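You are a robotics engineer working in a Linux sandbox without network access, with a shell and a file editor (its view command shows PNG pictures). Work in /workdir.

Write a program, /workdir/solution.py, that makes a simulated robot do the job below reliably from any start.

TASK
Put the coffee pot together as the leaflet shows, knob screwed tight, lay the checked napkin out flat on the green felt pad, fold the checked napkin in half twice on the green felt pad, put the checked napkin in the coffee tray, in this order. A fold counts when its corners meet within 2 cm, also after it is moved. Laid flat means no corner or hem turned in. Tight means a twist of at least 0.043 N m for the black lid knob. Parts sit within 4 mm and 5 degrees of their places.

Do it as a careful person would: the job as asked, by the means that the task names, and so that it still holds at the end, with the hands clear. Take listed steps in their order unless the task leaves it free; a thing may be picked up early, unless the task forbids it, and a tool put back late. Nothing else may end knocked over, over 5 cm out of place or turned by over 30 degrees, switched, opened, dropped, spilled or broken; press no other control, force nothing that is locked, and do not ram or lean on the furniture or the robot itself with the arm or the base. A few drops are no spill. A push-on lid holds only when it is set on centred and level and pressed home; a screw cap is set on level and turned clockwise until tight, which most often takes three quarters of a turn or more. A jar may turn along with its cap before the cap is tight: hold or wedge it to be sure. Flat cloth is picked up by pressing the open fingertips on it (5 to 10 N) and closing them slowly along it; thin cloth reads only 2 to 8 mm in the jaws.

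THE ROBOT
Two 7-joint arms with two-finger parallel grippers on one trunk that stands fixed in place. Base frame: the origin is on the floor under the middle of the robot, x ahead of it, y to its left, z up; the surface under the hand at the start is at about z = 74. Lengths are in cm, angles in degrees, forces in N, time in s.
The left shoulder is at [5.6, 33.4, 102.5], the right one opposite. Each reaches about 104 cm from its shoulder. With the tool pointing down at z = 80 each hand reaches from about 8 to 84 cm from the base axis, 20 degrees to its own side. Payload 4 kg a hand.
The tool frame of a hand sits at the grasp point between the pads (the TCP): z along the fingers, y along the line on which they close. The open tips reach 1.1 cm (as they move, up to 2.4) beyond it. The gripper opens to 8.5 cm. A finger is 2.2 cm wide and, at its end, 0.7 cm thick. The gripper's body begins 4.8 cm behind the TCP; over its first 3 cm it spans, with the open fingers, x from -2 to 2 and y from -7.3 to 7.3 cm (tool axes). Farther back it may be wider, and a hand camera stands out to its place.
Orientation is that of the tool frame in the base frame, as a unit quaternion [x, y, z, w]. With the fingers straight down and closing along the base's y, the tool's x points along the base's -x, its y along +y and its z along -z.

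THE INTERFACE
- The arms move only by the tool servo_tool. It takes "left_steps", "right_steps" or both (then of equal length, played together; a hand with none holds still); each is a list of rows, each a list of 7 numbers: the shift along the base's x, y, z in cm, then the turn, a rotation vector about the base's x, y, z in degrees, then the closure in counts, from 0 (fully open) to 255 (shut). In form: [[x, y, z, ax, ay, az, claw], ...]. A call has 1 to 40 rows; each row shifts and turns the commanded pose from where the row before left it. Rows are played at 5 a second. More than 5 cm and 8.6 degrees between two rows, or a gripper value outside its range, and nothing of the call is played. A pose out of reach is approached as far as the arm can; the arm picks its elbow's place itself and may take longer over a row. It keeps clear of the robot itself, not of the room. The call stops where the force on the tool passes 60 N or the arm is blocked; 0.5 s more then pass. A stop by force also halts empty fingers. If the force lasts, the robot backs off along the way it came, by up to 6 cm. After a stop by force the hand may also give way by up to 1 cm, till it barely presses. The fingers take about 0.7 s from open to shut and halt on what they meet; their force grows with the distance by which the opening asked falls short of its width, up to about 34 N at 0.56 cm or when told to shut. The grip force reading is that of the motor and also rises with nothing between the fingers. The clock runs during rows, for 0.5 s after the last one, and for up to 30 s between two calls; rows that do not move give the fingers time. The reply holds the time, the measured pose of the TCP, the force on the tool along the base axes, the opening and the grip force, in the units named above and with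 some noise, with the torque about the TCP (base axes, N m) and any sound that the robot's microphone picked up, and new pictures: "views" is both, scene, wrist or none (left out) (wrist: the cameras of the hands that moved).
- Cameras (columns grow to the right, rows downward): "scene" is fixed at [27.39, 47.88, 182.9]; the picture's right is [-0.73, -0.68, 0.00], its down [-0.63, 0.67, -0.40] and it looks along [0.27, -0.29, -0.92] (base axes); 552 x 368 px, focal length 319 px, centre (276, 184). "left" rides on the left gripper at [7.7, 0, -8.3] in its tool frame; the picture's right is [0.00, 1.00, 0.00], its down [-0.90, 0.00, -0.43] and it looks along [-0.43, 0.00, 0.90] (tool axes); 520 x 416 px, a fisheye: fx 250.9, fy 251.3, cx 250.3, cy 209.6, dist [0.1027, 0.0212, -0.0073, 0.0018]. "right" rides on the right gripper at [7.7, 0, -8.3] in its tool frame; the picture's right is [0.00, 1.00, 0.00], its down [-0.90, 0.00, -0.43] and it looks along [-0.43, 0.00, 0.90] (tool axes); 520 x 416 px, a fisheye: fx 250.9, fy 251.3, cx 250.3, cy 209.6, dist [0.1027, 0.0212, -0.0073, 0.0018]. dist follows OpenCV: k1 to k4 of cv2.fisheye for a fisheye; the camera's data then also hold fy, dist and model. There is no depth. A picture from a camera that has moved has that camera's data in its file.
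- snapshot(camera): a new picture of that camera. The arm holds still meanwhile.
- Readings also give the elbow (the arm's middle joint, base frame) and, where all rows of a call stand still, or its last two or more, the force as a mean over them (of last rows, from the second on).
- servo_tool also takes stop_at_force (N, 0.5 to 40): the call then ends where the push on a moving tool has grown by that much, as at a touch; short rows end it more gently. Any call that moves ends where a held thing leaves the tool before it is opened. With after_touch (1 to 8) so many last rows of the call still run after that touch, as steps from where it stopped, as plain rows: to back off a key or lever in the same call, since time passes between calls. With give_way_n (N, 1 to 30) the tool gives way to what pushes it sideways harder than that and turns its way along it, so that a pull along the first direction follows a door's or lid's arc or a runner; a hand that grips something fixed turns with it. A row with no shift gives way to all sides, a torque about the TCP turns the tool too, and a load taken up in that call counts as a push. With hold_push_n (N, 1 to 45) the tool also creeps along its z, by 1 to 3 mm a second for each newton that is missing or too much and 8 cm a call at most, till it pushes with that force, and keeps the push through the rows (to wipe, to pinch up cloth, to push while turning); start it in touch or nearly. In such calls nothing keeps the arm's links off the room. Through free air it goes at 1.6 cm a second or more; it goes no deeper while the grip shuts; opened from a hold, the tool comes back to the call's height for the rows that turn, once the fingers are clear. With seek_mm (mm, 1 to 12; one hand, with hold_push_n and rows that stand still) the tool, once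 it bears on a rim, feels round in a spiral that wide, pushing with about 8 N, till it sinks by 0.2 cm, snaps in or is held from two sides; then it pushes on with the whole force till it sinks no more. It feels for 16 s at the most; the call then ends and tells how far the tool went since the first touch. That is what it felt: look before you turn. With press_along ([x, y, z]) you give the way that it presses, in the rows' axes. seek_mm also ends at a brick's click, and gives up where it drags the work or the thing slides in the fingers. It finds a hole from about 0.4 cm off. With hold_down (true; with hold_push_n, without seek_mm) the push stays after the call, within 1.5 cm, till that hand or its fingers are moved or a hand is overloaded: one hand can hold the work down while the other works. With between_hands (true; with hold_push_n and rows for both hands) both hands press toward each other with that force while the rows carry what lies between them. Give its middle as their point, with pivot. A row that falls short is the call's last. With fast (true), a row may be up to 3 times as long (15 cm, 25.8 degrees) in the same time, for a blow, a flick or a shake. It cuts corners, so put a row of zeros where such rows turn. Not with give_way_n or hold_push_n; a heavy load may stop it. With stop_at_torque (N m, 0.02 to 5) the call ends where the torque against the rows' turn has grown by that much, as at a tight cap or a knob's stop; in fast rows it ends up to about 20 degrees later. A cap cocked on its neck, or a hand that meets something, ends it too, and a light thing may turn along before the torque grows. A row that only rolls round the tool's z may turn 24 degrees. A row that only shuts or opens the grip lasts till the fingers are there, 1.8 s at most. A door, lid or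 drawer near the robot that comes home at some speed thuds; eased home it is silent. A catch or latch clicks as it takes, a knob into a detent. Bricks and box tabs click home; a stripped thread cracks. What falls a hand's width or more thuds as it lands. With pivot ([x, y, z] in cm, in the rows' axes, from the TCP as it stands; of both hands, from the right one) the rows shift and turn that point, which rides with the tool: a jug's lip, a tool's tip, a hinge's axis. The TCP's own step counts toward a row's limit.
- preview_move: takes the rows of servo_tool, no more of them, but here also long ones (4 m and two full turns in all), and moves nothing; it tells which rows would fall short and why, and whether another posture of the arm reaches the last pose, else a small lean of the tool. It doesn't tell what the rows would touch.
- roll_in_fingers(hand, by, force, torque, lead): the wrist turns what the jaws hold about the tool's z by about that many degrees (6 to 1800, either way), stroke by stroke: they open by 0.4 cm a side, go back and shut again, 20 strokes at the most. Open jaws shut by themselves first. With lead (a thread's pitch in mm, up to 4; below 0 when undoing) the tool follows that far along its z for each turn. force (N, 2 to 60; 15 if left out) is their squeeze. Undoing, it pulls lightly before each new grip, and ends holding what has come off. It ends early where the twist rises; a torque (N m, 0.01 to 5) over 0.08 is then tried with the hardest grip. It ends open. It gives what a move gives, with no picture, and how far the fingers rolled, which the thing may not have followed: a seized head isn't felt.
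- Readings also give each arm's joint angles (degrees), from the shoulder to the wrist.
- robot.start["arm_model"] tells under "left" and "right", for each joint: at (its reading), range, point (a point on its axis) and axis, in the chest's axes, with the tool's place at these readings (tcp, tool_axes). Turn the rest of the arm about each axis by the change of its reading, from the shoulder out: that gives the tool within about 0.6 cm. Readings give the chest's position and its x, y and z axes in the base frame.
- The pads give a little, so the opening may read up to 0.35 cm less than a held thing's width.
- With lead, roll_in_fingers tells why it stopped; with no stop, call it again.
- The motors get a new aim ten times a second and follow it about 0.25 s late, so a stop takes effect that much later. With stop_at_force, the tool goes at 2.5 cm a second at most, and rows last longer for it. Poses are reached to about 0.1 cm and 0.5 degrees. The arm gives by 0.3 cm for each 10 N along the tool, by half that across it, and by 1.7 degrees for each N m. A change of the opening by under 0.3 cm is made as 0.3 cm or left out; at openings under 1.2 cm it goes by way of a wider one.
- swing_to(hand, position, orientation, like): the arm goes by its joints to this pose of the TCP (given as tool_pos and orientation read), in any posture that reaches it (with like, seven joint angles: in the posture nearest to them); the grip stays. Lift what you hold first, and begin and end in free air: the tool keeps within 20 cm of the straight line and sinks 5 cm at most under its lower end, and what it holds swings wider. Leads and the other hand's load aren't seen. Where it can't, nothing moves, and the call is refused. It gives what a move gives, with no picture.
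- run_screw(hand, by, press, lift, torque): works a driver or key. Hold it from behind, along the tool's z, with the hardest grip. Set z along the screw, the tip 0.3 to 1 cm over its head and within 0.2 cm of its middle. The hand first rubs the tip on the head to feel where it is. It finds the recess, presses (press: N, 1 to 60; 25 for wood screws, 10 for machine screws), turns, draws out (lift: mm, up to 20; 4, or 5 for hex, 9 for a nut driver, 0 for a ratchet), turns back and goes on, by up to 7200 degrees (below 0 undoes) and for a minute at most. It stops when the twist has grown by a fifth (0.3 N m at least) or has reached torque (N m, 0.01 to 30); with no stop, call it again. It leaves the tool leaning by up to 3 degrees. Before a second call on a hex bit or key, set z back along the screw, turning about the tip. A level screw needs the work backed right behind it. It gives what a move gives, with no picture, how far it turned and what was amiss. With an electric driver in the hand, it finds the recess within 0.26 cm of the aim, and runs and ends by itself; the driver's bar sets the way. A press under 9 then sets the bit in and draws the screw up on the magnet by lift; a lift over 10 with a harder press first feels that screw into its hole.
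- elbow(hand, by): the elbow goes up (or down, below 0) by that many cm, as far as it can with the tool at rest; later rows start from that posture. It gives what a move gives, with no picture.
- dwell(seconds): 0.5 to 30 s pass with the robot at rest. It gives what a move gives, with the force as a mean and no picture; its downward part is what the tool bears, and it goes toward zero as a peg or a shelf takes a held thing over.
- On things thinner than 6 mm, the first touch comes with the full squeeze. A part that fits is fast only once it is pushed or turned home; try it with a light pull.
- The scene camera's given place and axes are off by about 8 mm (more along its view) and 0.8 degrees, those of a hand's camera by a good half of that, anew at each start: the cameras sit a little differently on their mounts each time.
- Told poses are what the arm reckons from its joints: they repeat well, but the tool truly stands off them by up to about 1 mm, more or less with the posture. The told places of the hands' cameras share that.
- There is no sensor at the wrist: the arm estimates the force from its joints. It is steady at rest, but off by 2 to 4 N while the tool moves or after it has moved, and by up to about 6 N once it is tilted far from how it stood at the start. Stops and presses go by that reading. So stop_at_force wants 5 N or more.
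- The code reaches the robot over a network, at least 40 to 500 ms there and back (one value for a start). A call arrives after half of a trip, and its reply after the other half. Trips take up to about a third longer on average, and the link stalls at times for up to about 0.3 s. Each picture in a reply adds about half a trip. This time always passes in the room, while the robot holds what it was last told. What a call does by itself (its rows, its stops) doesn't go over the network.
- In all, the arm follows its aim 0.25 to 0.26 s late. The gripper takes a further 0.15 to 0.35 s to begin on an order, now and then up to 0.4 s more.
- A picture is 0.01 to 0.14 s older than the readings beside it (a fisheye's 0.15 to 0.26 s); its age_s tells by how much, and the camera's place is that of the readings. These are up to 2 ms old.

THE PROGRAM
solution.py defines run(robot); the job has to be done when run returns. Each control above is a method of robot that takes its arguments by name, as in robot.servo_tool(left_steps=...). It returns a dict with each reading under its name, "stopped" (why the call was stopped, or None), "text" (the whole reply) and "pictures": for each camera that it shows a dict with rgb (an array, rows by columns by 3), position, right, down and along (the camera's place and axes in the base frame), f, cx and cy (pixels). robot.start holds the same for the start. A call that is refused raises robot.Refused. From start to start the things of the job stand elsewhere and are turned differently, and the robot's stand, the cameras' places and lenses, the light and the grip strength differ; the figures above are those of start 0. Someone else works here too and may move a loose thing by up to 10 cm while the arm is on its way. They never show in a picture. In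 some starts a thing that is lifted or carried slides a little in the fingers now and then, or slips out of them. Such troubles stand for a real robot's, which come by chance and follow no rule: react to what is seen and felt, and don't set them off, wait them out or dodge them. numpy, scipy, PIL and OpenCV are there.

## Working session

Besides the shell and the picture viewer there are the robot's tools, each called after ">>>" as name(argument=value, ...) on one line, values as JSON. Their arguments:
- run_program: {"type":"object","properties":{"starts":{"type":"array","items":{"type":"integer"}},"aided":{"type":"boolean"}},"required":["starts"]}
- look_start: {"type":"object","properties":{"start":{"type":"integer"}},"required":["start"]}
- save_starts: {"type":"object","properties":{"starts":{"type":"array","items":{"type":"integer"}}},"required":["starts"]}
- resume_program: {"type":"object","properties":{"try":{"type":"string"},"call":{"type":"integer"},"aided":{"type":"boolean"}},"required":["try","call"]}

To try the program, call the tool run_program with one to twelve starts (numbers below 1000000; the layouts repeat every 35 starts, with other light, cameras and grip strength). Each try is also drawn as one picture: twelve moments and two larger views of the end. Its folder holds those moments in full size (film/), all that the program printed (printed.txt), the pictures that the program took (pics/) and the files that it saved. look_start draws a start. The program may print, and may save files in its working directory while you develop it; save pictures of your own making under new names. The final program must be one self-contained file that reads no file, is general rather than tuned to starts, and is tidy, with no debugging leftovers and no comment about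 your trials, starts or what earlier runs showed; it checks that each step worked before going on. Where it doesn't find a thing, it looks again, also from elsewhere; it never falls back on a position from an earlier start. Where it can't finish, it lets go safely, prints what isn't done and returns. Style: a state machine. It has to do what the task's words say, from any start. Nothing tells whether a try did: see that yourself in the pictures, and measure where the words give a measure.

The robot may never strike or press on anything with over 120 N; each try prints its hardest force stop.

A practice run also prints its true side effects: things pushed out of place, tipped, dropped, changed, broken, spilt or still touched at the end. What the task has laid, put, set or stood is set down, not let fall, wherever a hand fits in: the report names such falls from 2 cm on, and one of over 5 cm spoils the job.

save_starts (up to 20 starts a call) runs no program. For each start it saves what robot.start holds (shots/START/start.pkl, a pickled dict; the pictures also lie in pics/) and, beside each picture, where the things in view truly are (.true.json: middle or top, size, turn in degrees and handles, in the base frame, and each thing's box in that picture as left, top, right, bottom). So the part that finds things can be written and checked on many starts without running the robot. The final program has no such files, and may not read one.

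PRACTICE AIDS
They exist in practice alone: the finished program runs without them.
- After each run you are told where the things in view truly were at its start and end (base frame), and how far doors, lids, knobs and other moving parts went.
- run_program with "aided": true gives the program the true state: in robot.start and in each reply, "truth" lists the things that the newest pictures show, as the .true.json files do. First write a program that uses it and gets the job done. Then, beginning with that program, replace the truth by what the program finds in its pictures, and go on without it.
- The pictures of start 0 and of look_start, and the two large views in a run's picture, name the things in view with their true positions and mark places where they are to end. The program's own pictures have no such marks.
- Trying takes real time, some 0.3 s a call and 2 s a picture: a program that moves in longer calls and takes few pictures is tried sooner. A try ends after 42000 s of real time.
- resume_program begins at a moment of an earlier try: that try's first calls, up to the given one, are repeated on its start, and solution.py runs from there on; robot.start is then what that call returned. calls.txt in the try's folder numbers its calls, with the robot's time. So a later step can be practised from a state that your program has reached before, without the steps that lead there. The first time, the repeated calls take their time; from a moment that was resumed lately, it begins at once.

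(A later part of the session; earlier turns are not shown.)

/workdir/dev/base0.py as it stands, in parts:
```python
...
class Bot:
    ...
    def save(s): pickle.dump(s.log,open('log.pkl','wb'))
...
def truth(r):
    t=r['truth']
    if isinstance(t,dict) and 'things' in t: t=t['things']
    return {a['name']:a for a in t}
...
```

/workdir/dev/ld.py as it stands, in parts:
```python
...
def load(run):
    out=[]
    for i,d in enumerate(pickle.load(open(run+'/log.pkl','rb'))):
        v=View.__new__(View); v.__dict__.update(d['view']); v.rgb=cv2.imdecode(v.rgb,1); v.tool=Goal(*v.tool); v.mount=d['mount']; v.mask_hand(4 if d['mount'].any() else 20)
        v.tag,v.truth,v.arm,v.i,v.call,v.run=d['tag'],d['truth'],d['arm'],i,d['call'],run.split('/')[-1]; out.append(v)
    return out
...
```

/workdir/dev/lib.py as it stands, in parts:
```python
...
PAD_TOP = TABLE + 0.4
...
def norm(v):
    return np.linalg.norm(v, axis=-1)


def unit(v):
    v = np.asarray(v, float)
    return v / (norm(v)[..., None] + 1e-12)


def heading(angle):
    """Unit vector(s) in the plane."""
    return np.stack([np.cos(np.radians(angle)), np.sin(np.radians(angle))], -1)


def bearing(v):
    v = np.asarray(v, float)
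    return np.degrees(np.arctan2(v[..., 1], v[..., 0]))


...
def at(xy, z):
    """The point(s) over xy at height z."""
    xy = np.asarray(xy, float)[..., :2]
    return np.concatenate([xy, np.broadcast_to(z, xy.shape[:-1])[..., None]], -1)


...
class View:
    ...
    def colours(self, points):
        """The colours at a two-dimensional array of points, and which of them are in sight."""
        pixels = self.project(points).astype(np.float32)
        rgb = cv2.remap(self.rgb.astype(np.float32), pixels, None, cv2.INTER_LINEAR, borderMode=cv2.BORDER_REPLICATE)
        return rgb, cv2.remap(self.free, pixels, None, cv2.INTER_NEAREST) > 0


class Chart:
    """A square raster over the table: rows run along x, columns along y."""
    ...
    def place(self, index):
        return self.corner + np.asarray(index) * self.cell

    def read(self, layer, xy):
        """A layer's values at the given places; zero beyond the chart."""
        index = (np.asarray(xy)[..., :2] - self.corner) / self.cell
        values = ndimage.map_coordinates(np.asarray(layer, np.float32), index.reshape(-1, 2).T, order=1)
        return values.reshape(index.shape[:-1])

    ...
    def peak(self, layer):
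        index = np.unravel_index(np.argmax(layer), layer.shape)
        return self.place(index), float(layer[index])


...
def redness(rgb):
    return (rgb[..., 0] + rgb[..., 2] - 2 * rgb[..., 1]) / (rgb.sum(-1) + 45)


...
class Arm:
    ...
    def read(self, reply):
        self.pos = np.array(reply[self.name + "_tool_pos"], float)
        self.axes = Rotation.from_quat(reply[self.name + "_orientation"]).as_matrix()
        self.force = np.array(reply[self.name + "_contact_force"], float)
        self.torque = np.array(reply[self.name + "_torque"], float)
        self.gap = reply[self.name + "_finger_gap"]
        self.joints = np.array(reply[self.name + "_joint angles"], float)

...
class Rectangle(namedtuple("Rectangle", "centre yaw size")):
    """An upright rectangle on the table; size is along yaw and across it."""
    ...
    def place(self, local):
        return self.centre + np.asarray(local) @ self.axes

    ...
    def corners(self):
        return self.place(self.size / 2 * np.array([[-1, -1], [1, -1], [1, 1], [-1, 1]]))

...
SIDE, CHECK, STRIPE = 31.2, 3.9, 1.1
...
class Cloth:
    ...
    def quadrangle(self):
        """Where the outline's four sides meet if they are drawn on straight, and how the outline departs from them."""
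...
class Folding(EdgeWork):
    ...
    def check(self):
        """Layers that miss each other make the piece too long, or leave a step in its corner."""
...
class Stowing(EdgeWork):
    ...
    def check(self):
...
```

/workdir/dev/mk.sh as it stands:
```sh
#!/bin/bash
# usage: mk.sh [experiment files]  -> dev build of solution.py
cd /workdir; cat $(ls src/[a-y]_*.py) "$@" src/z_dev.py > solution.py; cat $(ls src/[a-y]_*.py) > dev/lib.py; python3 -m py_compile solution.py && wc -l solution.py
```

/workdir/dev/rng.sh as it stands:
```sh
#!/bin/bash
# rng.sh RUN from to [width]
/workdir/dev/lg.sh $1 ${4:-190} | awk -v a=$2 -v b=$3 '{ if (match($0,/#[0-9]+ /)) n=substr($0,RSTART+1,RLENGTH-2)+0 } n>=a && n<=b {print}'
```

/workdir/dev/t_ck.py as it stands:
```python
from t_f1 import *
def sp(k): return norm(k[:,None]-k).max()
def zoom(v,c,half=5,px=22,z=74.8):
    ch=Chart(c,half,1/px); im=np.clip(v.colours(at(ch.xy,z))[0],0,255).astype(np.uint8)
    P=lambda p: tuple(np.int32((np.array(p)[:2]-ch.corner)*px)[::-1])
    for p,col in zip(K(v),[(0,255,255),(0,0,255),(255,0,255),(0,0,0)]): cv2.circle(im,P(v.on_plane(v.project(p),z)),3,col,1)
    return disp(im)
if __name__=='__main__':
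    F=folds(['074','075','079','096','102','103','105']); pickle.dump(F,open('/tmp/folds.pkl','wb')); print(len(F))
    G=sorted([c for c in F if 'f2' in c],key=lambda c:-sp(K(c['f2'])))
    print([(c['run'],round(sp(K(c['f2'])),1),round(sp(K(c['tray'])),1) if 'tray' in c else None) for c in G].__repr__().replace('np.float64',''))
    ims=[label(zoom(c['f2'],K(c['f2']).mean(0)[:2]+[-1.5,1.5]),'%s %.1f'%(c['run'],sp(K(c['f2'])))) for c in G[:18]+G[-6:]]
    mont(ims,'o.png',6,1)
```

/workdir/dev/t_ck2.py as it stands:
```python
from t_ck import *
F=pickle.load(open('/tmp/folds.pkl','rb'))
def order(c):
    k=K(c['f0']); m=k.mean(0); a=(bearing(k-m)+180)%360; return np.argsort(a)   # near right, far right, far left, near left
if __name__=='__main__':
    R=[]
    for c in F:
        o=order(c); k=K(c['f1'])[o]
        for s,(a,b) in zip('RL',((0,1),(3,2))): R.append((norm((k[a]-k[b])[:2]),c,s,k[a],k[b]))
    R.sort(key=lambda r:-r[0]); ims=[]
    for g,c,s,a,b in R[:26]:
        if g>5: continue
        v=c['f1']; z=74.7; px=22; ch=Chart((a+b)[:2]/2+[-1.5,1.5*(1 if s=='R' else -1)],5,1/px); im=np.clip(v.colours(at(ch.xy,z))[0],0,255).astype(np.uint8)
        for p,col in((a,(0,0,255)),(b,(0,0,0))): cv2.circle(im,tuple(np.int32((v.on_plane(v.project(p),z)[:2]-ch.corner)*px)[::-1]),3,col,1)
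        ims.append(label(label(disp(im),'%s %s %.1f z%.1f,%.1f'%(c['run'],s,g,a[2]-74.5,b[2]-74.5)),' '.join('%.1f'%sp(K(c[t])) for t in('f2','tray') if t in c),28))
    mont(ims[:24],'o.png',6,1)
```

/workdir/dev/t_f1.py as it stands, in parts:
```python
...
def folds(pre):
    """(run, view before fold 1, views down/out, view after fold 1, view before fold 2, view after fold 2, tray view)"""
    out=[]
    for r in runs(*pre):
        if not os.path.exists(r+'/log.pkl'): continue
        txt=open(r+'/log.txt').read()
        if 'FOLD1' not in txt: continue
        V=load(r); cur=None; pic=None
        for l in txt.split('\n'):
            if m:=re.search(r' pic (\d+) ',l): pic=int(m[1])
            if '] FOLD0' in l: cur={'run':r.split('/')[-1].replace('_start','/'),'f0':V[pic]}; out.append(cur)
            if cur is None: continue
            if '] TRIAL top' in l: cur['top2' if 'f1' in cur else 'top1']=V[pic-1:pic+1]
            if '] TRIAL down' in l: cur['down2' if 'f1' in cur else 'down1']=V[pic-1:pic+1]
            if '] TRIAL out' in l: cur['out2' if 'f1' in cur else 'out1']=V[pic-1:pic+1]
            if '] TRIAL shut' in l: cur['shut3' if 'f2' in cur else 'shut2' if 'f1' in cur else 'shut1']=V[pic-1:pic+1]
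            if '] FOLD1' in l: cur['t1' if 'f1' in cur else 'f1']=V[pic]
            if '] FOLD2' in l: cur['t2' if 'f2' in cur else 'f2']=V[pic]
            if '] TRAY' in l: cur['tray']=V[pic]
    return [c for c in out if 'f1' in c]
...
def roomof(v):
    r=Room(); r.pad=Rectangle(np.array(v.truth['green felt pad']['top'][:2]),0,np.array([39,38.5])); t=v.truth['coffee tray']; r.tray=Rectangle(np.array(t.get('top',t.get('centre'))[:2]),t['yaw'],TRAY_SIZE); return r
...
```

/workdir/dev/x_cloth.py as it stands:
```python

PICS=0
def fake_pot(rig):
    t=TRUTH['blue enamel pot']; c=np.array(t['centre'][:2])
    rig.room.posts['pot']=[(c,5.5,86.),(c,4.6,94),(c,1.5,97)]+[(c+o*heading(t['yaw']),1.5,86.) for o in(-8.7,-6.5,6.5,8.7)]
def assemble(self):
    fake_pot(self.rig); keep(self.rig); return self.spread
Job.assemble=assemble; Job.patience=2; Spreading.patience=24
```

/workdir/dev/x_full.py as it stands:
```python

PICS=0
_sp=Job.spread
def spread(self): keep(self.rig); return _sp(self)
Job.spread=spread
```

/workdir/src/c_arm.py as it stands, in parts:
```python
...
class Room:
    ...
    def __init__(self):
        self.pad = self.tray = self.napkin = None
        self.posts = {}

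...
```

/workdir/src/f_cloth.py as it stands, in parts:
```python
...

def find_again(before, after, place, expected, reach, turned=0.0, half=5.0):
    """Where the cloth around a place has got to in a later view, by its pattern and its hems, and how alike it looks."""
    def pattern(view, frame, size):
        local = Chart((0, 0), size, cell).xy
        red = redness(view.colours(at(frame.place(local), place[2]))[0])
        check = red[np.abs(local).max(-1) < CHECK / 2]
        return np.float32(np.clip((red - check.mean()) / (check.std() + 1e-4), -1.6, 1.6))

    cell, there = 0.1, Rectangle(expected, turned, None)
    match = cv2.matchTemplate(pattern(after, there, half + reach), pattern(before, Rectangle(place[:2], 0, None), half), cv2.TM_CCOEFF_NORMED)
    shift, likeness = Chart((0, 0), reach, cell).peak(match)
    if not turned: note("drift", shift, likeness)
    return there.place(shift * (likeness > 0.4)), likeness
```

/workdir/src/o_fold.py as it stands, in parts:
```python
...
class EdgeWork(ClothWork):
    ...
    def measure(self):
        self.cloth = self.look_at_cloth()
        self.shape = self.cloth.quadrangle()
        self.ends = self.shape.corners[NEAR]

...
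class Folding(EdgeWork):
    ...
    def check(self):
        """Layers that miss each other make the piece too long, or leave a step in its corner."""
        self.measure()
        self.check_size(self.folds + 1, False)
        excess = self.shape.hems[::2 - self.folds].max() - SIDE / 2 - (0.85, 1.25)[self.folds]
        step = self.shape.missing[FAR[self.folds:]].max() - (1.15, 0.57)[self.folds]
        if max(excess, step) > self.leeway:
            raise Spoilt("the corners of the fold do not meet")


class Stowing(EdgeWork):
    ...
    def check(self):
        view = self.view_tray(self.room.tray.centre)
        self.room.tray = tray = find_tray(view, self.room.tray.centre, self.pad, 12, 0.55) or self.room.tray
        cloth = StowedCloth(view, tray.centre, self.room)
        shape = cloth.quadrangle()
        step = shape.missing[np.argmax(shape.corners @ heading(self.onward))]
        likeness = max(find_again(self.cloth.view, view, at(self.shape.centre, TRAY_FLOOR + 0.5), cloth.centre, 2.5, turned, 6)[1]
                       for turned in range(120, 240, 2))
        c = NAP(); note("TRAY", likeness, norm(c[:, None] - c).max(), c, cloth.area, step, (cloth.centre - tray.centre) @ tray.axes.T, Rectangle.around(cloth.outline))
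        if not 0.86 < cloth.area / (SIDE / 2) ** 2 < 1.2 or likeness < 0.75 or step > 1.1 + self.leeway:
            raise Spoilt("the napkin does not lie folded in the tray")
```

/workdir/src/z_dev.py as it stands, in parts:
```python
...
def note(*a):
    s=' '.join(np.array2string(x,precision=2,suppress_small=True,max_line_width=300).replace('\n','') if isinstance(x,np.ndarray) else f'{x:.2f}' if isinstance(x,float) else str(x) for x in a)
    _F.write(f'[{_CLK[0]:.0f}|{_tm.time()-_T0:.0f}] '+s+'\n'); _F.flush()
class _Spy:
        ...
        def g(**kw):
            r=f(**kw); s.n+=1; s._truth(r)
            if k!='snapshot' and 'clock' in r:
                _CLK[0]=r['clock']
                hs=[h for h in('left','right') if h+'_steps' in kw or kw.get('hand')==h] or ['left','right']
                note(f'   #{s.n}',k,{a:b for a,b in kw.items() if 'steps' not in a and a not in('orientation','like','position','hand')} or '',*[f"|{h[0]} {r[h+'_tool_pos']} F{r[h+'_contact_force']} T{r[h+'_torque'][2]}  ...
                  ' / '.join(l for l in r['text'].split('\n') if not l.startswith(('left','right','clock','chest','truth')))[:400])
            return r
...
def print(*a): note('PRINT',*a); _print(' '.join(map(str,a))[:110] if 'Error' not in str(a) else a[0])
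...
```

View /workdir/dev/o.png

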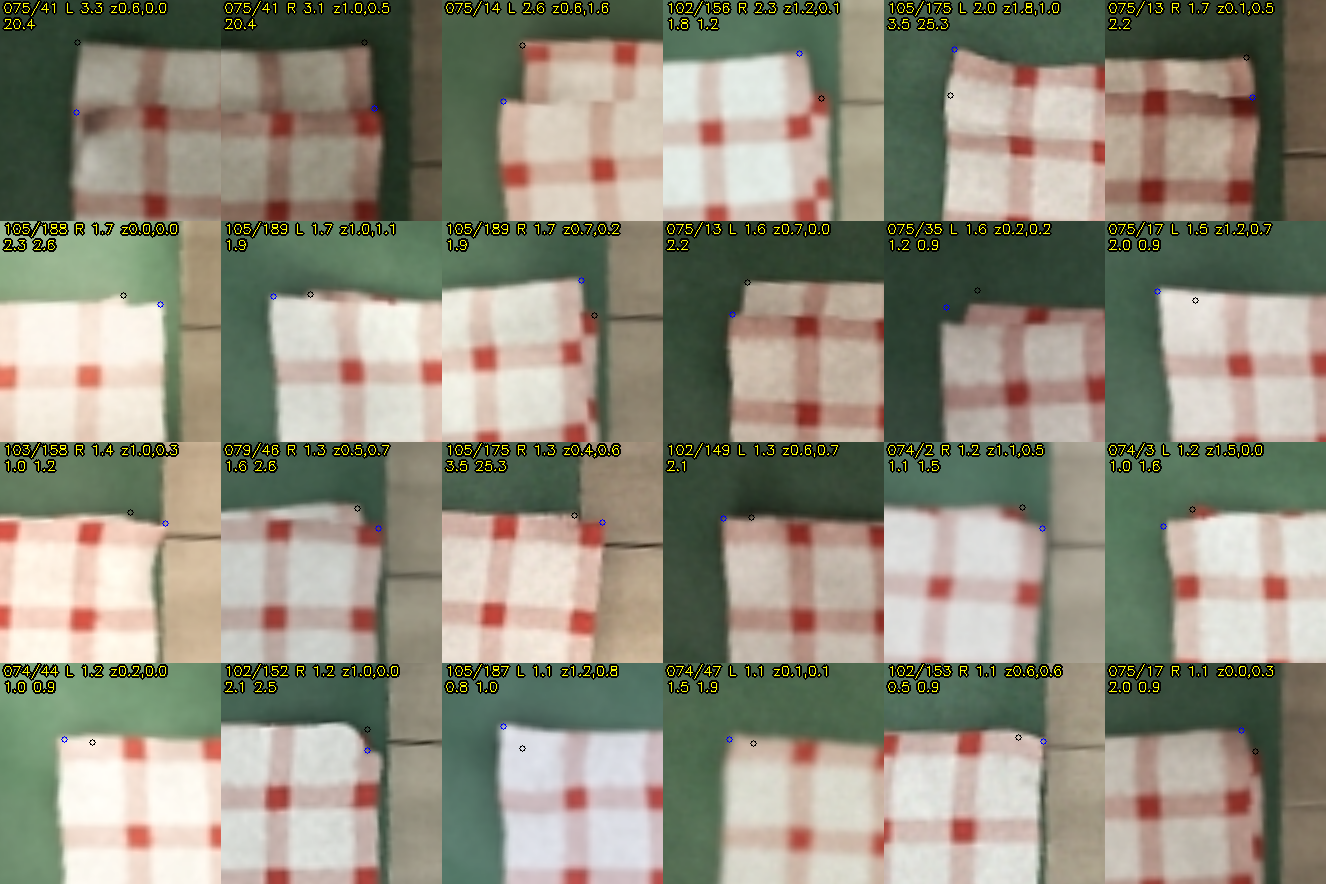

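```bash
cd /workdir/dev; python3 - <<'E'
import sys; sys.path.insert(0,'/workdir/dev')
s=open('t_f1.py').read()
s=s.replace("""cur['top2' if 'f1' in cur else 'top1']=V[pic-1:pic+1]""","""cur['top2' if 'f1' in cur else 'top1']=V[pic-1:pic+1]; cur['far2' if 'f1' in cur else 'far1']=np.array([float(x) for x in re.findall(r'-?\\d+\\.?\\d*',re.findall(r'\\[\\[.*?\\]\\]',l)[0])]).reshape(-1,2)""")
open('t_f1.py','w').write(s)
E
cat > t_ck3.py <<'E'
from t_ck import *
F=folds(['074','075','079','096','102','103','105'])
for c in F:
    for t in('f0','f1','t1','f2','t2','tray'):
        if t in c:
            v=c[t]
            try:
                cl=(StowedCloth if t=='tray' else Cloth)(v,roomof(v).tray.centre if t=='tray' else np.array(v.truth['checked napkin']['centre'][:2]),roomof(v)); c['s'+t]=cl.quadrangle(); c['o'+t]=cl.outline
            except Exception as e: print(c['run'],t,e)
pickle.dump(F,open('/tmp/folds.pkl','wb'))
print(Counter(c['far1'].shape for c in F if 'far1' in c))
E
time python3 t_ck3.py
```

```text
Counter({(2, 2): 88})
real	1m51.153s
user	1m56.649s
sys	0m3.364s
```

```bash
cd /workdir/dev; cat > t_ck4.py <<'E'
from t_ck2 import *
def pattern(view, pts, z, local):
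    red = redness(view.colours(at(pts, z))[0]); check = red[np.abs(local).max(-1) < CHECK / 2]
    return np.float32(np.clip((red - check.mean()) / (check.std() + 1e-4), -1.6, 1.6))
def top_corner(v0,s0,k,v1,s1,j,z,reach=1.9,inside=4.5,half=4.0,bias=0):
    """corner k of the flat napkin, mirrored, near corner j of s1"""
    cell=.1
    def frame(s,k): return unit(s.corners[[k-1,(k+1)%4]]-s.corners[k])
    a0=frame(s0,k); loc=Chart((0,0),half,cell).xy; T=pattern(v0,s0.corners[k]+(loc+inside)@a0,74.5,loc)
    best=(-1,)
    for rot in range(-8,9,2):
        b=bearing(s1.centre-s1.corners[j]); b=s1.yaw+45+90*round((b-s1.yaw-45)/90)+rot
        a1=heading(np.array([b-45,b+45])); loc1=Chart((0,0),half+reach,cell).xy
        M=cv2.matchTemplate(pattern(v1,s1.corners[j]+(loc1+inside+bias)@a1,z,loc1),T,cv2.TM_CCOEFF_NORMED); sh,l=Chart((0,0),reach,cell).peak(M)
        if l>best[0]: best=(l,s1.corners[j]+(sh+bias)@a1)
    return best[1],best[0]
if __name__=='__main__':
  for ins,half in((4.5,4),(3,3),(2.8,3.3)):
    R=[]
    for c in F:
        if c['run']=='075/41': continue
        o=order(c); k=K(c['f1'])[o]
        for s,(a,b),fi in zip('RL',((0,1),(3,2)),(1,0)):
            t,l=top_corner(c['f0'],c['sf0'],a,c['f1'],c['sf1'],b,74.7,inside=ins,half=half,bias=.7)
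            m=np.array([1,1 if s=='L' else -1])
            R.append(np.r_[(t-k[a][:2])*m,(c['sf1'].corners[b]-k[a][:2])*m,(c['far1'][fi]-k[b][:2])*m,(k[a]-k[b])[:2]*m,(t-c['far1'][fi])*m,l,c['sf0'].missing[b],K(c['f0'])[o][b][2]-74.5,int(c['run'][:3])])
    R=np.array(R); R=R[R[:,-1]>90]; print(R.mean(0),'\n',R.std(0)); print('gap err',(R[:,8:10]-R[:,6:8]).std(0),[np.corrcoef(R[:,6+i],R[:,8+i])[0,1] for i in(0,1)])
  print(np.corrcoef(R[:,[4,5,11,12]].T))
E
python3 t_ck4.py
```

```text
[  0.01   0.19   0.24   0.32   0.     0.38   0.16   0.33   0.17   0.14   0.96   0.51   0.73 102.6 ] 
 [0.38 0.28 0.25 0.36 0.34 0.34 0.48 0.54 0.46 0.42 0.02 0.25 0.56 2.58]
gap err [0.46 0.42] [np.float64(0.5244246094697679), np.float64(0.6454911850259227)]
[ -0.02   0.29   0.24   0.32   0.     0.38   0.16   0.33   0.14   0.24   0.93   0.51   0.73 102.6 ] 
 [0.4  0.33 0.25 0.36 0.34 0.34 0.48 0.54 0.47 0.43 0.04 0.25 0.56 2.58]
gap err [0.46 0.45] [np.float64(0.5285079362975267), np.float64(0.5906880020509031)]
[  0.03   0.32   0.24   0.32   0.     0.38   0.16   0.33   0.19   0.27   0.93   0.51   0.73 102.6 ] 
 [0.38 0.31 0.25 0.36 0.34 0.34 0.48 0.54 0.47 0.41 0.04 0.25 0.56 2.58]
gap err [0.45 0.44] [np.float64(0.5378240749252118), np.float64(0.5996528183217543)]
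[[ 1.   -0.06  0.2   0.09]
 [-0.06  1.    0.35  0.16]
 [ 0.2   0.35  1.   -0.34]
 [ 0.09  0.16 -0.34  1.  ]]
```

```bash
cd /workdir/dev; cat > t_ck5.py <<'E'
from t_ck4 import *
np.set_printoptions(formatter={'float':lambda x:'%4.1f'%x},linewidth=200)
R=[]
for c in F:
    if c['run']=='075/41' or 'f2' not in c: continue
    o=order(c); g=[]
    for s,(a,b),fi in zip('RL',((0,1),(3,2)),(1,0)):
        t,l=top_corner(c['f0'],c['sf0'],a,c['f1'],c['sf1'],b,74.7,bias=.7); g.append(t-c['far1'][fi])
    s=c['sf2']; t,l=top_corner(c['f0'],c['sf0'],1,c['f2'],s,1,74.9,bias=.9)
    k=K(c['f2'])[o]
    row=dict(run=c['run'],f2=sp(k),tr=sp(K(c['tray'])) if 'tray' in c else np.nan,gR=g[0],gL=g[1],set=t-s.corners[1],over=s.corners[1]-c['far2'][1],step=s.missing[1],exc=s.hems.max()-15.6,terr=t-k[1,:2],l=l)
    if 'stray' in c:
        s=c['stray']; j=np.argmax(s.corners@heading(40)); t,l=top_corner(c['f0'],c['sf0'],1,c['tray'],s,j,75.,bias=.9)
        row.update(tset=norm(t-s.corners[j]),tstep=s.missing[j],tl=l,tte=t-K(c['tray'])[o][1,:2])
    R.append(row)
R.sort(key=lambda r:-np.nanmax([r['f2'],r['tr']]))
pickle.dump(R,open('/tmp/rows.pkl','wb'))
for r in R:
    if np.nanmax([r['f2'],r['tr']])>1.75 or r['run']>'102': print(r['run'].ljust(7),*['%s%s'%(k,'%.1f'%v if np.ndim(v)==0 else v) for k,v in r.items() if k not in('run','l','terr','tl','tte')])
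print(np.mean([r['terr'] for r in R],0),np.std([r['terr'] for r in R],0))
E
python3 t_ck5.py
```

```text
105/175 f23.5 tr25.3 gR[-0.5 -1.1] gL[-0.7 -0.8] set[-1.7  0.2] over[ 0.0 -0.1] step0.4 exc1.1 tset3.3 tstep0.4
074/0   f21.1 tr6.8 gR[ 0.2 -0.4] gL[ 0.0  0.7] set[-0.2  0.5] over[-0.2 -0.2] step0.5 exc0.4 tset2.0 tstep0.1
079/43  f22.2 tr3.4 gR[-0.1 -0.3] gL[ 0.0 -0.3] set[-0.0  0.2] over[ 0.3 -1.1] step0.8 exc0.7 tset1.9 tstep1.8
075/11  f22.1 tr2.8 gR[ 0.0 -0.3] gL[-0.1  0.6] set[ 0.1  0.1] over[ 0.8 -0.3] step0.7 exc0.4 tset2.9 tstep0.3
103/175 f22.7 trnan gR[-0.2 -0.1] gL[-0.3  0.0] set[-0.1  2.2] over[ 0.6 -1.0] step1.4 exc1.9
079/46  f21.6 tr2.6 gR[-0.3 -0.5] gL[ 0.3  0.2] set[-1.5  0.2] over[ 0.3 -0.5] step0.9 exc0.7 tset1.9 tstep0.8
105/188 f22.3 tr2.6 gR[-0.3 -0.9] gL[ 0.2  0.1] set[-1.2  0.3] over[-0.3 -0.9] step0.6 exc0.6 tset1.5 tstep0.7
075/15  f21.6 tr2.5 gR[-0.4 -0.2] gL[-0.0 -0.1] set[-0.9  0.2] over[ 0.1 -0.6] step0.7 exc0.5 tset2.1 tstep1.1
102/152 f22.1 tr2.5 gR[-0.6 -0.1] gL[ 0.7 -0.4] set[-0.5  0.4] over[ 0.1 -0.3] step0.7 exc0.1 tset0.5 tstep0.8
103/175 f22.5 trnan gR[ 0.2 -0.2] gL[-0.4 -0.1] set[ 0.0  1.8] over[ 0.1 -0.8] step1.4 exc1.4
074/6   f22.4 trnan gR[ 0.2 -0.0] gL[-0.1  0.0] set[ 0.2  2.1] over[-0.3 -0.3] step0.4 exc1.5
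075/13  f22.2 trnan gR[-0.2  0.1] gL[ 0.4  0.6] set[-0.5 -0.2] over[ 0.9 -0.3] step0.7 exc1.5
102/149 f22.1 trnan gR[ 0.3 -0.1] gL[ 0.3  0.5] set[-0.3  1.3] over[ 0.5 -0.6] step1.1 exc0.9
103/175 f22.1 trnan gR[-0.2  0.2] gL[-0.5 -0.0] set[ 0.0  1.9] over[ 0.1 -0.5] step0.9 exc1.2
075/17  f22.0 tr0.9 gR[ 0.7  0.9] gL[-0.1  1.1] set[-0.3  0.9] over[ 0.0 -0.2] step0.4 exc0.5 tset0.2 tstep0.1
102/149 f21.9 tr1.1 gR[ 0.7  0.1] gL[ 0.9  1.7] set[ 0.2  1.3] over[ 0.2 -0.3] step0.6 exc0.8 tset0.6 tstep0.4
105/189 f21.9 trnan gR[ 1.0  0.8] gL[ 0.0  0.6] set[-0.3  1.0] over[-0.0  0.0] step0.6 exc0.4
079/38  f21.2 tr1.9 gR[ 0.3  0.5] gL[ 1.0  0.2] set[ 0.0  0.2] over[ 0.2 -1.2] step0.3 exc1.6 tset0.4 tstep0.7
103/175 f21.4 tr1.9 gR[ 0.2 -0.1] gL[-0.1  0.3] set[-0.1  1.2] over[-0.7 -0.8] step0.6 exc0.5 tset0.4 tstep0.1
074/47  f21.5 tr1.9 gR[-0.1  0.7] gL[ 1.0  0.8] set[-0.3  0.6] over[ 0.1 -0.3] step0.4 exc0.9 tset2.7 tstep1.1
102/154 f21.9 tr1.4 gR[ 0.2  0.1] gL[ 0.0  0.3] set[ 0.0  0.3] over[-0.3 -0.8] step0.2 exc1.0 tset0.2 tstep0.5
105/175 f21.6 tr1.9 gR[ 0.3  0.2] gL[ 0.1  0.1] set[ 0.1  1.5] over[-0.8 -1.1] step0.2 exc0.8 tset1.0 tstep0.7
102/156 f21.8 tr1.2 gR[ 1.1  0.9] gL[ 0.4  0.8] set[-0.1  0.9] over[-0.2 -0.6] step0.6 exc0.6 tset0.6 tstep0.3
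103/184 f21.8 trnan gR[-0.1 -0.7] gL[ 0.7  0.5] set[-0.6  1.0] over[ 0.2 -0.3] step0.8 exc0.9
105/189 f21.3 tr1.8 gR[-0.3 -0.3] gL[ 0.7  0.2] set[-0.9  0.4] over[-0.0 -0.4] step0.4 exc0.4 tset0.9 tstep0.5
074/50  f20.9 tr1.8 gR[-0.1  0.0] gL[-0.1 -0.3] set[-0.3  0.4] over[-0.6 -0.2] step0.1 exc0.4 tset1.1 tstep1.5
105/191 f21.8 trnan gR[ 0.4 -0.1] gL[ 1.0 -0.2] set[-1.0  0.6] over[-0.6 -1.6] step0.7 exc1.5
074/1   f21.4 tr1.8 gR[ 0.2 -0.0] gL[-0.5  0.6] set[-0.6  0.6] over[-0.3 -0.2] step0.3 exc0.4 tset1.9 tstep0.2
075/8   f21.8 tr1.6 gR[ 0.4 -0.1] gL[-0.2  0.2] set[ 0.1 -0.0] over[ 0.4  0.1] step0.5 exc0.6 tset0.5 tstep1.1
103/178 f21.7 trnan gR[ 0.3  0.1] gL[ 0.0  0.4] set[-0.0  1.1] over[ 0.4 -0.6] step0.7 exc0.9
103/175 f21.7 trnan gR[ 0.0 -0.0] gL[-0.0  0.0] set[-0.0  1.4] over[ 0.0 -0.8] step1.0 exc0.6
105/182 f21.7 trnan gR[-0.3 -0.5] gL[-0.0 -0.0] set[-1.2  0.4] over[-0.1 -1.1] step0.9 exc0.7
103/176 f21.6 tr1.6 gR[-0.1  0.2] gL[-1.3  0.2] set[-0.1  1.1] over[-0.5 -0.0] step0.8 exc0.5 tset0.4 tstep0.4
102/151 f21.3 tr1.6 gR[ 0.3 -0.4] gL[ 0.9 -0.2] set[-0.7  0.4] over[-0.5 -0.1] step0.5 exc0.6 tset1.0 tstep0.7
102/150 f21.5 tr1.0 gR[ 0.6 -0.2] gL[ 0.5  0.1] set[-0.3  1.3] over[ 0.1 -0.0] step0.5 exc0.6 tset0.7 tstep0.3
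105/184 f20.8 tr1.5 gR[-0.0 -0.1] gL[ 0.6  0.4] set[-0.6  0.2] over[-0.1  0.1] step0.3 exc0.7 tset1.2 tstep1.0
102/148 f21.5 trnan gR[-0.0 -0.2] gL[ 0.3 -0.1] set[-0.1  0.4] over[ 0.2 -0.5] step0.7 exc0.7
105/176 f21.0 tr1.5 gR[-0.0 -0.3] gL[ 0.2 -0.1] set[-0.2  0.2] over[-1.0 -0.5] step0.3 exc0.6 tset0.8 tstep0.7
105/182 f21.4 trnan gR[-0.2 -0.8] gL[ 0.3 -0.2] set[-1.3  0.3] over[ 0.1 -0.5] step0.7 exc0.8
105/183 f21.4 trnan gR[-0.3 -0.6] gL[ 0.2  0.1] set[-0.4  0.8] over[-0.2 -0.4] step0.6 exc0.8
105/191 f21.1 tr1.4 gR[ 0.1 -0.2] gL[ 0.8  0.6] set[-0.4  0.5] over[-0.1 -1.3] step0.6 exc0.6 tset0.4 tstep0.4
105/183 f21.4 trnan gR[ 0.1 -0.7] gL[ 0.1  0.1] set[-0.6  1.0] over[-0.3 -0.9] step0.9 exc0.5
102/147 f21.3 tr1.0 gR[ 0.1 -0.1] gL[ 0.1 -0.4] set[-0.2  0.4] over[ 0.3 -0.1] step0.5 exc0.7 tset0.1 tstep0.7
105/190 f21.3 tr1.3 gR[-0.2 -0.3] gL[-0.0  0.1] set[-0.1  0.3] over[-0.3 -0.3] step0.2 exc0.5 tset0.7 tstep0.3
102/142 f21.3 tr1.3 gR[-0.0 -0.3] gL[-0.0  0.1] set[-0.5  0.8] over[ 0.2 -0.5] step0.5 exc0.5 tset0.4 tstep0.7
102/155 f21.0 tr1.3 gR[ 0.2 -0.6] gL[ 0.3 -0.0] set[-0.5  0.3] over[-0.2 -0.3] step0.2 exc0.2 tset1.0 tstep0.3
105/180 f21.3 tr0.8 gR[ 1.0  1.2] gL[ 0.6  1.0] set[-0.1  0.2] over[-0.1 -0.2] step0.1 exc0.7 tset0.3 tstep0.6
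103/180 f21.2 tr1.2 gR[ 0.6  0.1] gL[ 1.0 -0.0] set[-0.3  0.8] over[ 0.1 -0.3] step0.3 exc0.6 tset0.4 tstep0.1
103/158 f21.0 tr1.2 gR[-0.1 -0.8] gL[ 0.0 -0.5] set[-0.5  0.3] over[-0.0 -0.3] step0.5 exc0.5 tset0.7 tstep0.5
103/181 f20.6 tr1.1 gR[-0.1  0.1] gL[ 0.1 -0.3] set[-0.5  0.1] over[-0.0  0.1] step0.3 exc0.6 tset0.6 tstep0.7
105/178 f21.1 tr1.0 gR[ 0.7  0.4] gL[ 0.6  0.7] set[-0.4 -0.1] over[-0.1 -0.3] step0.1 exc0.7 tset1.3 tstep1.0
102/157 f20.5 tr1.1 gR[ 0.4 -0.3] gL[ 0.0  0.5] set[-0.4  0.5] over[ 0.4 -0.2] step0.1 exc0.7 tset0.8 tstep0.7
102/148 f21.0 trnan gR[ 0.3 -0.2] gL[ 0.0  0.5] set[-0.3  0.5] over[-0.0 -0.2] step0.1 exc0.7
103/184 f21.0 tr0.9 gR[ 0.5  0.3] gL[ 0.1  0.7] set[ 0.3  0.6] over[ 0.1  0.1] step0.3 exc0.7 tset0.4 tstep0.1
105/187 f20.8 tr1.0 gR[ 0.8  0.5] gL[ 1.2  0.5] set[-0.3  0.1] over[ 0.4 -0.1] step0.3 exc0.3 tset0.5 tstep0.1
103/177 f21.0 tr0.8 gR[ 0.1 -0.5] gL[ 0.7  0.2] set[-0.7  0.2] over[ 0.6  0.0] step0.3 exc0.4 tset0.3 tstep0.4
102/153 f20.5 tr0.9 gR[ 0.2 -0.2] gL[ 0.1  0.0] set[ 0.1  0.3] over[-0.2 -0.2] step0.2 exc0.5 tset0.6 tstep0.5
103/159 f20.5 tr0.9 gR[ 0.2 -0.3] gL[ 0.4 -0.6] set[-0.3  0.6] over[-0.2 -0.3] step0.3 exc0.4 tset0.4 tstep0.2
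[ 0.1 -0.1] [ 0.2  0.3]
```

```bash
cd /workdir/dev; cp -r ../src src_bak10; cat > /tmp/e.py <<'E'
import sys; sys.path.insert(0,'/workdir/dev'); from ed import *
cut('f_cloth.py','def find_again',None,'''def find_again(before, after, place, expected, reach, turned=0.0, half=5.0, flipped=False):
    """Where the cloth around a place has got to in a later view, by its pattern and its hems, and how alike it looks."""
    def pattern(view, frame, size):
        local = Chart((0, 0), size, cell).xy
        red = redness(view.colours(at(frame.place(local), place[2]))[0])
        check = red[np.abs(local).max(-1) < CHECK / 2]
        return np.float32(np.clip((red - check.mean()) / (check.std() + 1e-4), -1.6, 1.6))

    cell, there = 0.1, Rectangle(expected, turned, None)
    known = pattern(before, Rectangle(place[:2], 0, None), half)
    match = cv2.matchTemplate(pattern(after, there, half + reach), known.T if flipped else known, cv2.TM_CCOEFF_NORMED)
    shift, likeness = Chart((0, 0), reach, cell).peak(match)
    if not turned: note("drift", shift, likeness)
    return there.place(shift * (likeness > 0.4)), likeness


def setback(flat, folded, corner):
    """How far the top layer stays behind the open corner. That layer is the flat napkin's far right quarter, turned over."""
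    shape = flat.quadrangle()
    mark = at(shape.corners[1] - 6.4 * heading(shape.yaw - 45), PAD_TOP + 0.1)
    options = []
    for way in bearing(corner - folded.centre) + np.arange(-10, 11, 2):
        found, likeness = find_again(flat.view, folded.view, mark, corner - 7.7 * heading(way), 1.9, way + shape.yaw - 135, 4, True)
        options.append((likeness, norm(found + 6.4 * heading(way) - corner)))
    note("SETBACK", np.array(max(options)))
    return max(options)[1]
''')
E
python3 /tmp/e.py; ./mk.sh dev/x_cloth.py; cat > t_ck6.py <<'E'
from t_ck2 import *
from types import SimpleNamespace as NS
R=[]
for c in F:
    if c['run']=='075/41' or 'f2' not in c: continue
    flat=NS(view=c['f0'],quadrangle=lambda:c['sf0']); s=c['sf2']
    r=[sp(K(c['f2'])),setback(flat,NS(view=c['f2'],centre=s.centre),s.corners[1]),s.missing[1],s.hems.max()-15.6]
    if 'stray' in c: s=c['stray']; j=np.argmax(s.corners@heading(40)); r+=[sp(K(c['tray'])),setback(flat,NS(view=c['tray'],centre=s.centre),s.corners[j]),s.missing[j]]
    else: r+=[np.nan]*3
    R.append(r+[int(c['run'][:3])])
R=np.array(R); np.save('/tmp/R.npy',R)
import matplotlib; matplotlib.use('Agg'); import matplotlib.pyplot as P
f,a=P.subplots(1,3,figsize=(15,5))
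for ax,(x,y,z) in zip(a,((1,2,0),(5,6,4),(0,4,4))):
    ax.scatter(R[:,x],np.minimum(R[:,y],3.5),c=np.clip(R[:,z],1,2.4),cmap='jet',s=np.where(R[:,-1]>90,60,15)); ax.grid()
P.tight_layout(); P.savefig('o.png',dpi=80)
E
python3 t_ck6.py
```

```text
2227 solution.pyTraceback (most recent call last):
  File "/workdir/dev/t_ck6.py", line 12, in <module>
    import matplotlib; matplotlib.use('Agg'); import matplotlib.pyplot as P
    ^^^^^^^^^^^^^^^^^
ModuleNotFoundError: No module named 'matplotlib'
```

```bash
cd /workdir/dev; python3 - <<'E'
import numpy as np
R=np.load('/tmp/R.npy'); fin=np.fmax(R[:,0],R[:,4]); new=R[:,-1]>90
for sb,st,ex in((9,.57,1.25),(1.2,.57,1.25),(1.2,.65,1.25),(1.35,.65,1.25),(1.5,.65,1.25),(1.35,.75,1.25),(1.5,.85,1.4)):
    ok=(R[:,1]<sb)&(R[:,2]<st)&(R[:,3]<ex); print(sb,st,ex,'pass',ok.sum(),len(R),'new',ok[new].sum(),new.sum(),'f2 worst',np.sort(R[ok,0])[-6:].round(1))
T=R[np.isfinite(R[:,4])]; T=T[np.argsort(-T[:,5])]; print(T[:22,[0,4,5,6,7]].round(1))
E
```

```text
9 0.57 1.25 pass 51 80 new 31 51 f2 worst [1.7 1.7 1.8 1.9 2.  3.5]
1.2 0.57 1.25 pass 48 80 new 28 51 f2 worst [1.5 1.7 1.7 1.8 1.9 2. ]
1.2 0.65 1.25 pass 53 80 new 33 51 f2 worst [1.8 1.8 1.9 1.9 2.  2.3]
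1.35 0.65 1.25 pass 54 80 new 34 51 f2 worst [1.8 1.8 1.9 1.9 2.  2.3]
1.5 0.65 1.25 pass 56 80 new 36 51 f2 worst [1.8 1.9 1.9 1.9 2.  2.3]
1.35 0.75 1.25 pass 60 80 new 38 51 f2 worst [1.9 1.9 2.  2.1 2.1 2.3]
1.5 0.85 1.4 pass 66 80 new 42 51 f2 worst [1.9 2.  2.1 2.1 2.2 2.3]
[[2.10e+00 2.80e+00 3.70e+00 3.00e-01 7.50e+01]
 [1.60e+00 2.50e+00 3.70e+00 1.10e+00 7.50e+01]
 [3.50e+00 2.53e+01 2.90e+00 4.00e-01 1.05e+02]
 [1.10e+00 1.50e+00 2.80e+00 3.00e-01 7.40e+01]
 [1.50e+00 1.90e+00 2.40e+00 1.10e+00 7.40e+01]
 [1.00e+00 1.70e+00 2.00e+00 6.00e-01 7.40e+01]
 [1.00e+00 9.00e-01 1.90e+00 1.10e+00 7.40e+01]
 [1.40e+00 1.80e+00 1.80e+00 2.00e-01 7.40e+01]
 [1.10e+00 6.80e+00 1.80e+00 1.00e-01 7.40e+01]
 [1.60e+00 2.60e+00 1.60e+00 8.00e-01 7.90e+01]
 [2.20e+00 3.40e+00 1.60e+00 1.80e+00 7.90e+01]
 [1.30e+00 1.70e+00 1.50e+00 1.10e+00 7.50e+01]
 [2.30e+00 2.60e+00 1.40e+00 7.00e-01 1.05e+02]
 [9.00e-01 1.80e+00 1.30e+00 1.50e+00 7.40e+01]
 [8.00e-01 1.50e+00 1.30e+00 1.00e+00 1.05e+02]
 [1.10e+00 1.00e+00 1.20e+00 1.00e+00 1.05e+02]
 [1.30e+00 1.80e+00 1.10e+00 5.00e-01 1.05e+02]
 [1.30e+00 1.60e+00 1.00e+00 7.00e-01 1.02e+02]
 [1.00e+00 1.30e+00 1.00e+00 3.00e-01 1.02e+02]
 [1.60e+00 1.90e+00 1.00e+00 7.00e-01 1.05e+02]
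 [1.40e+00 1.60e+00 1.00e+00 5.00e-01 7.90e+01]
 [8.00e-01 9.00e-01 1.00e+00 7.00e-01 9.60e+01]]
```

```bash
cd /workdir/dev; grep -n "^CREEP" src_bak*/o_fold.py | cut -c1-80; python3 - <<'E'
from t_ck2 import *
print(F[-1]['tray'].truth['checked napkin'])
R=[]
for c in F:
    if 'tray' not in c or c['run']<'09': continue
    o=order(c); a=K(c['f2'])[o]; b=K(c['tray'])[o]
    if sp(b)>5: continue
    s=c['stray']; j=np.argmax(s.corners@heading(40)); rot=bearing(s.corners[j]-s.centre)+45
    A=heading(np.array([rot,rot+90])); b2=b[:,:2]@A.T
    R.append(np.r_[((b2-b2[2])-(a[:,:2]-a[2,:2]))[[3,0,1]].ravel(),(b2-b2[2])[[3,0,1]].ravel()])
R=np.array(R); print(len(R),R.mean(0),'\n',R.std(0))
E
```

```text
src_bak10/o_fold.py:5:CREEP = ((0.1, 0.3), (0.7, 0.35))  # by which the upper la
src_bak4/o_fold.py:5:CREEP = (0.2, 0.9)  # by which the upper layers of each fol
src_bak5/o_fold.py:5:CREEP = (0.2, 0.6)  # by which the upper layers of each fol
src_bak6/o_fold.py:5:CREEP = (0.2, 0.6)  # by which the upper layers of each fol
src_bak7/o_fold.py:5:CREEP = ((0.1, 0.3), (0.35, 0.0))  # by which the upper lay
src_bak8/o_fold.py:5:CREEP = ((0.1, 0.3), (0.35, 0.0))  # by which the upper lay
src_bak9/o_fold.py:5:CREEP = ((0.1, 0.3), (0.35, 0.0))  # by which the upper lay
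{'name': 'checked napkin', 'centre': [85.9, -29.1, 74.8], 'corners': [[92.4, -21.0, 75.1], [76.7, -22.7, 74.6], [78.8, -38.1, 74.6], [94.1, -35.8, 74.6]], 'top_z': 76.0, 'own_corners': [[91.7, -20.9, 74.6], [92.3, -21.8, 75.5], [92.4, -21.0, 75.1], [92.0, -20.9, 74.6]], 'lies_open': 0.26}
35 [-0.24  0.11 -0.49  0.17 -0.86 -0.01 -0.02 -0.18 -0.04  0.02 -0.66  0.02] 
 [0.2  0.16 0.22 0.25 0.26 0.26 0.33 0.33 0.55 0.57 0.63 0.51]
```

```bash
cd /workdir/dev; cat > /tmp/e.py <<'E'
import sys; sys.path.insert(0,'/workdir/dev'); from ed import *
sub('o_fold.py','(0.7, 0.35))','(0.45, 0.3))',
'''        """Layers that miss each other make the piece too long, or leave a step in its corner."""
        self.measure()
''','''        """Layers that miss each other make the piece too long, leave a step in its corner, or shift its pattern."""
        if not self.folds:
            self.room.flat = self.cloth
        self.measure()
''',
'''        if max(excess, step) > self.leeway:
''','''        behind = setback(self.room.flat, self.cloth, self.shape.corners[1]) - 1.2 if self.folds else 0
        if max(excess, step, behind) > self.leeway:
''',
'''        step = shape.missing[np.argmax(shape.corners @ heading(self.onward))]
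''','''        leading = np.argmax(shape.corners @ heading(self.onward))
        step, behind = shape.missing[leading] - 1.1, setback(self.room.flat, cloth, shape.corners[leading]) - 1.3
''',
'or step > 1.1 + self.leeway:','or max(step, behind) > self.leeway:')
sub('c_arm.py','self.pad = self.tray = self.napkin = None','self.pad = self.tray = self.napkin = self.flat = None')
E
python3 /tmp/e.py; cd ..; dev/rng.sh 105_start175 250 275 | cut -c1-200 | head -40; grep -n "STRETCH\|lay_by_two: the\|pinched" runs/105_start190/log.txt | cut -c1-140
```

```text
[767] #250 |r [34.88,3.83,75.88] F[-3.3,3.7,8.3] T0.02 g0.28 E-22 
[767] TRIAL shut [2.83,0.28] [[34.6 4.1 75.7] [34.3 3.5 76. ] [36.7 2.3 74.5] [34. 5. 75.1]]
[767] STATE carry 1
[770] #251 |l [54.1,27.28,121.0] F[0.3,0.6,2.0] T0.0 g8.51 E35 
[779] #252 |r [62.62,-11.62,79.73] F[-0.8,0.9,-0.6] T0.09 g0.23 E-17 
[781] #253 |r [64.38,-13.32,80.69] F[0.0,-0.3,-1.5] T0.06 g0.23 E-21 
[781] STATE tow 1
[781] tray Rectangle(centre=array([ 84.78717692,-15.04456368]),yaw=68,size=array([22.5,21. ])) 1.13
[787] #255 |r [74.95,-16.93,85.21] F[0.4,0.8,-0.2] T-0.02 g0.23 E-15 
[787] STATE tow 2
[787] tray Rectangle(centre=array([ 84.78717692,-15.04456368]),yaw=68,size=array([22.5,21. ])) 0.91
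[793] #257 |r [88.98,-13.27,82.01] F[-0.5,1.4,-0.8] T-0.17 g0.23 E-14 
[793] STATE lay_down 1
[793] TRIAL towed [8.51,0.23] [[ 89.3 -13.4 81.8] [ 88.9 -13.1 82.5] [ 69.8 -16.5 74.1] [ 90.5 -14.1 81.3]]
[795] #258 |r [90.33,-13.06,77.96] F[0.1,2.0,0.9] T-0.23 g0.23 E-15 
[795] TRIAL low [8.51,0.23] [[ 90.7 -13.2 77.8] [ 90.2 -12.9 78.6] [ 69.8 -16.5 74.1] [ 91.9 -13.7 77.3]]
[799] #259 |r [90.5,-11.9,87.05] F[0.0,2.8,-0.6] T-0.34 g1.96 E-16 
[799] STATE check 1
[805] #260 |r [71.15,-15.47,101.3] F[1.0,1.1,-0.9] T-0.13 g8.51 E-16 
[805] tray Rectangle(centre=array([ 84.78717692,-15.44456368]),yaw=68,size=array([22.5,21. ])) 0.90
[805] TRAY 0.41 25.27 [[ 93.7 -10.7 74.7] [ 94.1 -9.6 74.6] [ 69.8 -16.5 74.1] [ 93.5 -13.6 74.6]] 261.86 0.42 [0.39 1.85] Rectangle(centre=array([ 83.16712952,-14.78083897]),yaw=-14.4207687
[805] PRINT the napkin does not lie folded in the tray
[805] STATE spread 2
[805] STATE begin 1
[805] STATE assess 1
[810] #262 |l [48.01,51.19,108.05] F[1.1,-0.9,1.4] T-0.16 g8.51 E37 
[814] #263 |r [35.68,10.21,106.88] F[-0.5,1.1,-0.3] T0.1 g8.51 E-11 
[817] #265 |r [51.83,15.01,106.86] F[0.6,-0.1,-1.0] T-0.02 g8.51 E-5 
[821] #267 |r [65.36,-14.1,105.4] F[0.3,0.8,-0.2] T-0.14 g8.51 E-16 
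[821] CLOTH area 247.48 open 0.31 [15.43 14.1 15.37 14.86] [0.09 0.05 0.6 0.37] 0.99 [[93.7,-10.7,74.7],[94.1,-9.6,74.6],[69.8,-16.5,74.1],[93.5,-13.6,74.6]]
[821] STATE lay_by_one 1
[821] ONE Tip(place=array([ 87.84485823,-23.78058724]),inward=101.87988277879677,likeness=0.0,stripes=0)
[826] #269 |r [86.61,-22.49,82.98] F[0.2,1.6,-0.5] T-0.14 g4.6 E-24 
[827] #270 |r [86.71,-22.5,77.12] F[-0.7,2.4,1.9] T-0.05 g4.6 E-24 
[831] #271 {hold_push_n: 7} |r [86.92,-22.19,77.34] F[-1.3,2.6,7.9] T-0.16 g1.52 E-24 
[834] #272 {hold_push_n: 7} |r [87.04,-22.33,77.37] F[-1.4,1.9,8.5] T-0.08 g0.21 E-24 
[836] #273 |r [86.47,-22.59,79.08] F[-0.3,1.2,-1.8] T-0.15 g0.21 E-24 
[836] pinched [0.21] variant 0
[840] #274 |r [54.71,-15.71,124.01] F[-0.6,0.7,-0.2] T0.01 g0.21 E-20 
[845] #275 |r [54.44,28.62,78.03] F[-1.2,0.1,0.2] T-0.09 g0.16 E3 
52:[85|105] pinched [0.15] variant 0
69:[122|213] pinched [0.0, 0.2] variant 0
70:[122|213] PRINT lay_by_two: the fingers do not hold the cloth
94:[162|289] pinched [0.15, 0.2] variant 1
98:[168|314] STRETCH 26.40 [ 1.4 -1.9 -0.8] [-1.4  3.   0.4]
117:[208|391] pinched [0.0, 0.0] variant 0
118:[208|391] PRINT lay_by_two: the fingers do not hold the cloth
142:[248|437] pinched [0.15, 0.0] variant 1
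143:[248|437] PRINT lay_by_two: the fingers do not hold the cloth
168:[296|509] pinched [0.24, 0.0] variant 2
169:[296|509] PRINT lay_by_two: the fingers do not hold the cloth
193:[343|602] pinched [0.2, 0.2] variant 3
197:[349|631] STRETCH 21.27 [ 2.8 -1.6 -0.7] [-2.6  3.6  0.2]
216:[394|773] pinched [0.2, 0.2] variant 0
220:[401|803] STRETCH 28.29 [ 1.8 -3.5 -1.2] [-1.   4.1  0.5]
```

```bash
cd /workdir; dev/mk.sh dev/x_full.py
```

```text
2228 solution.py
```

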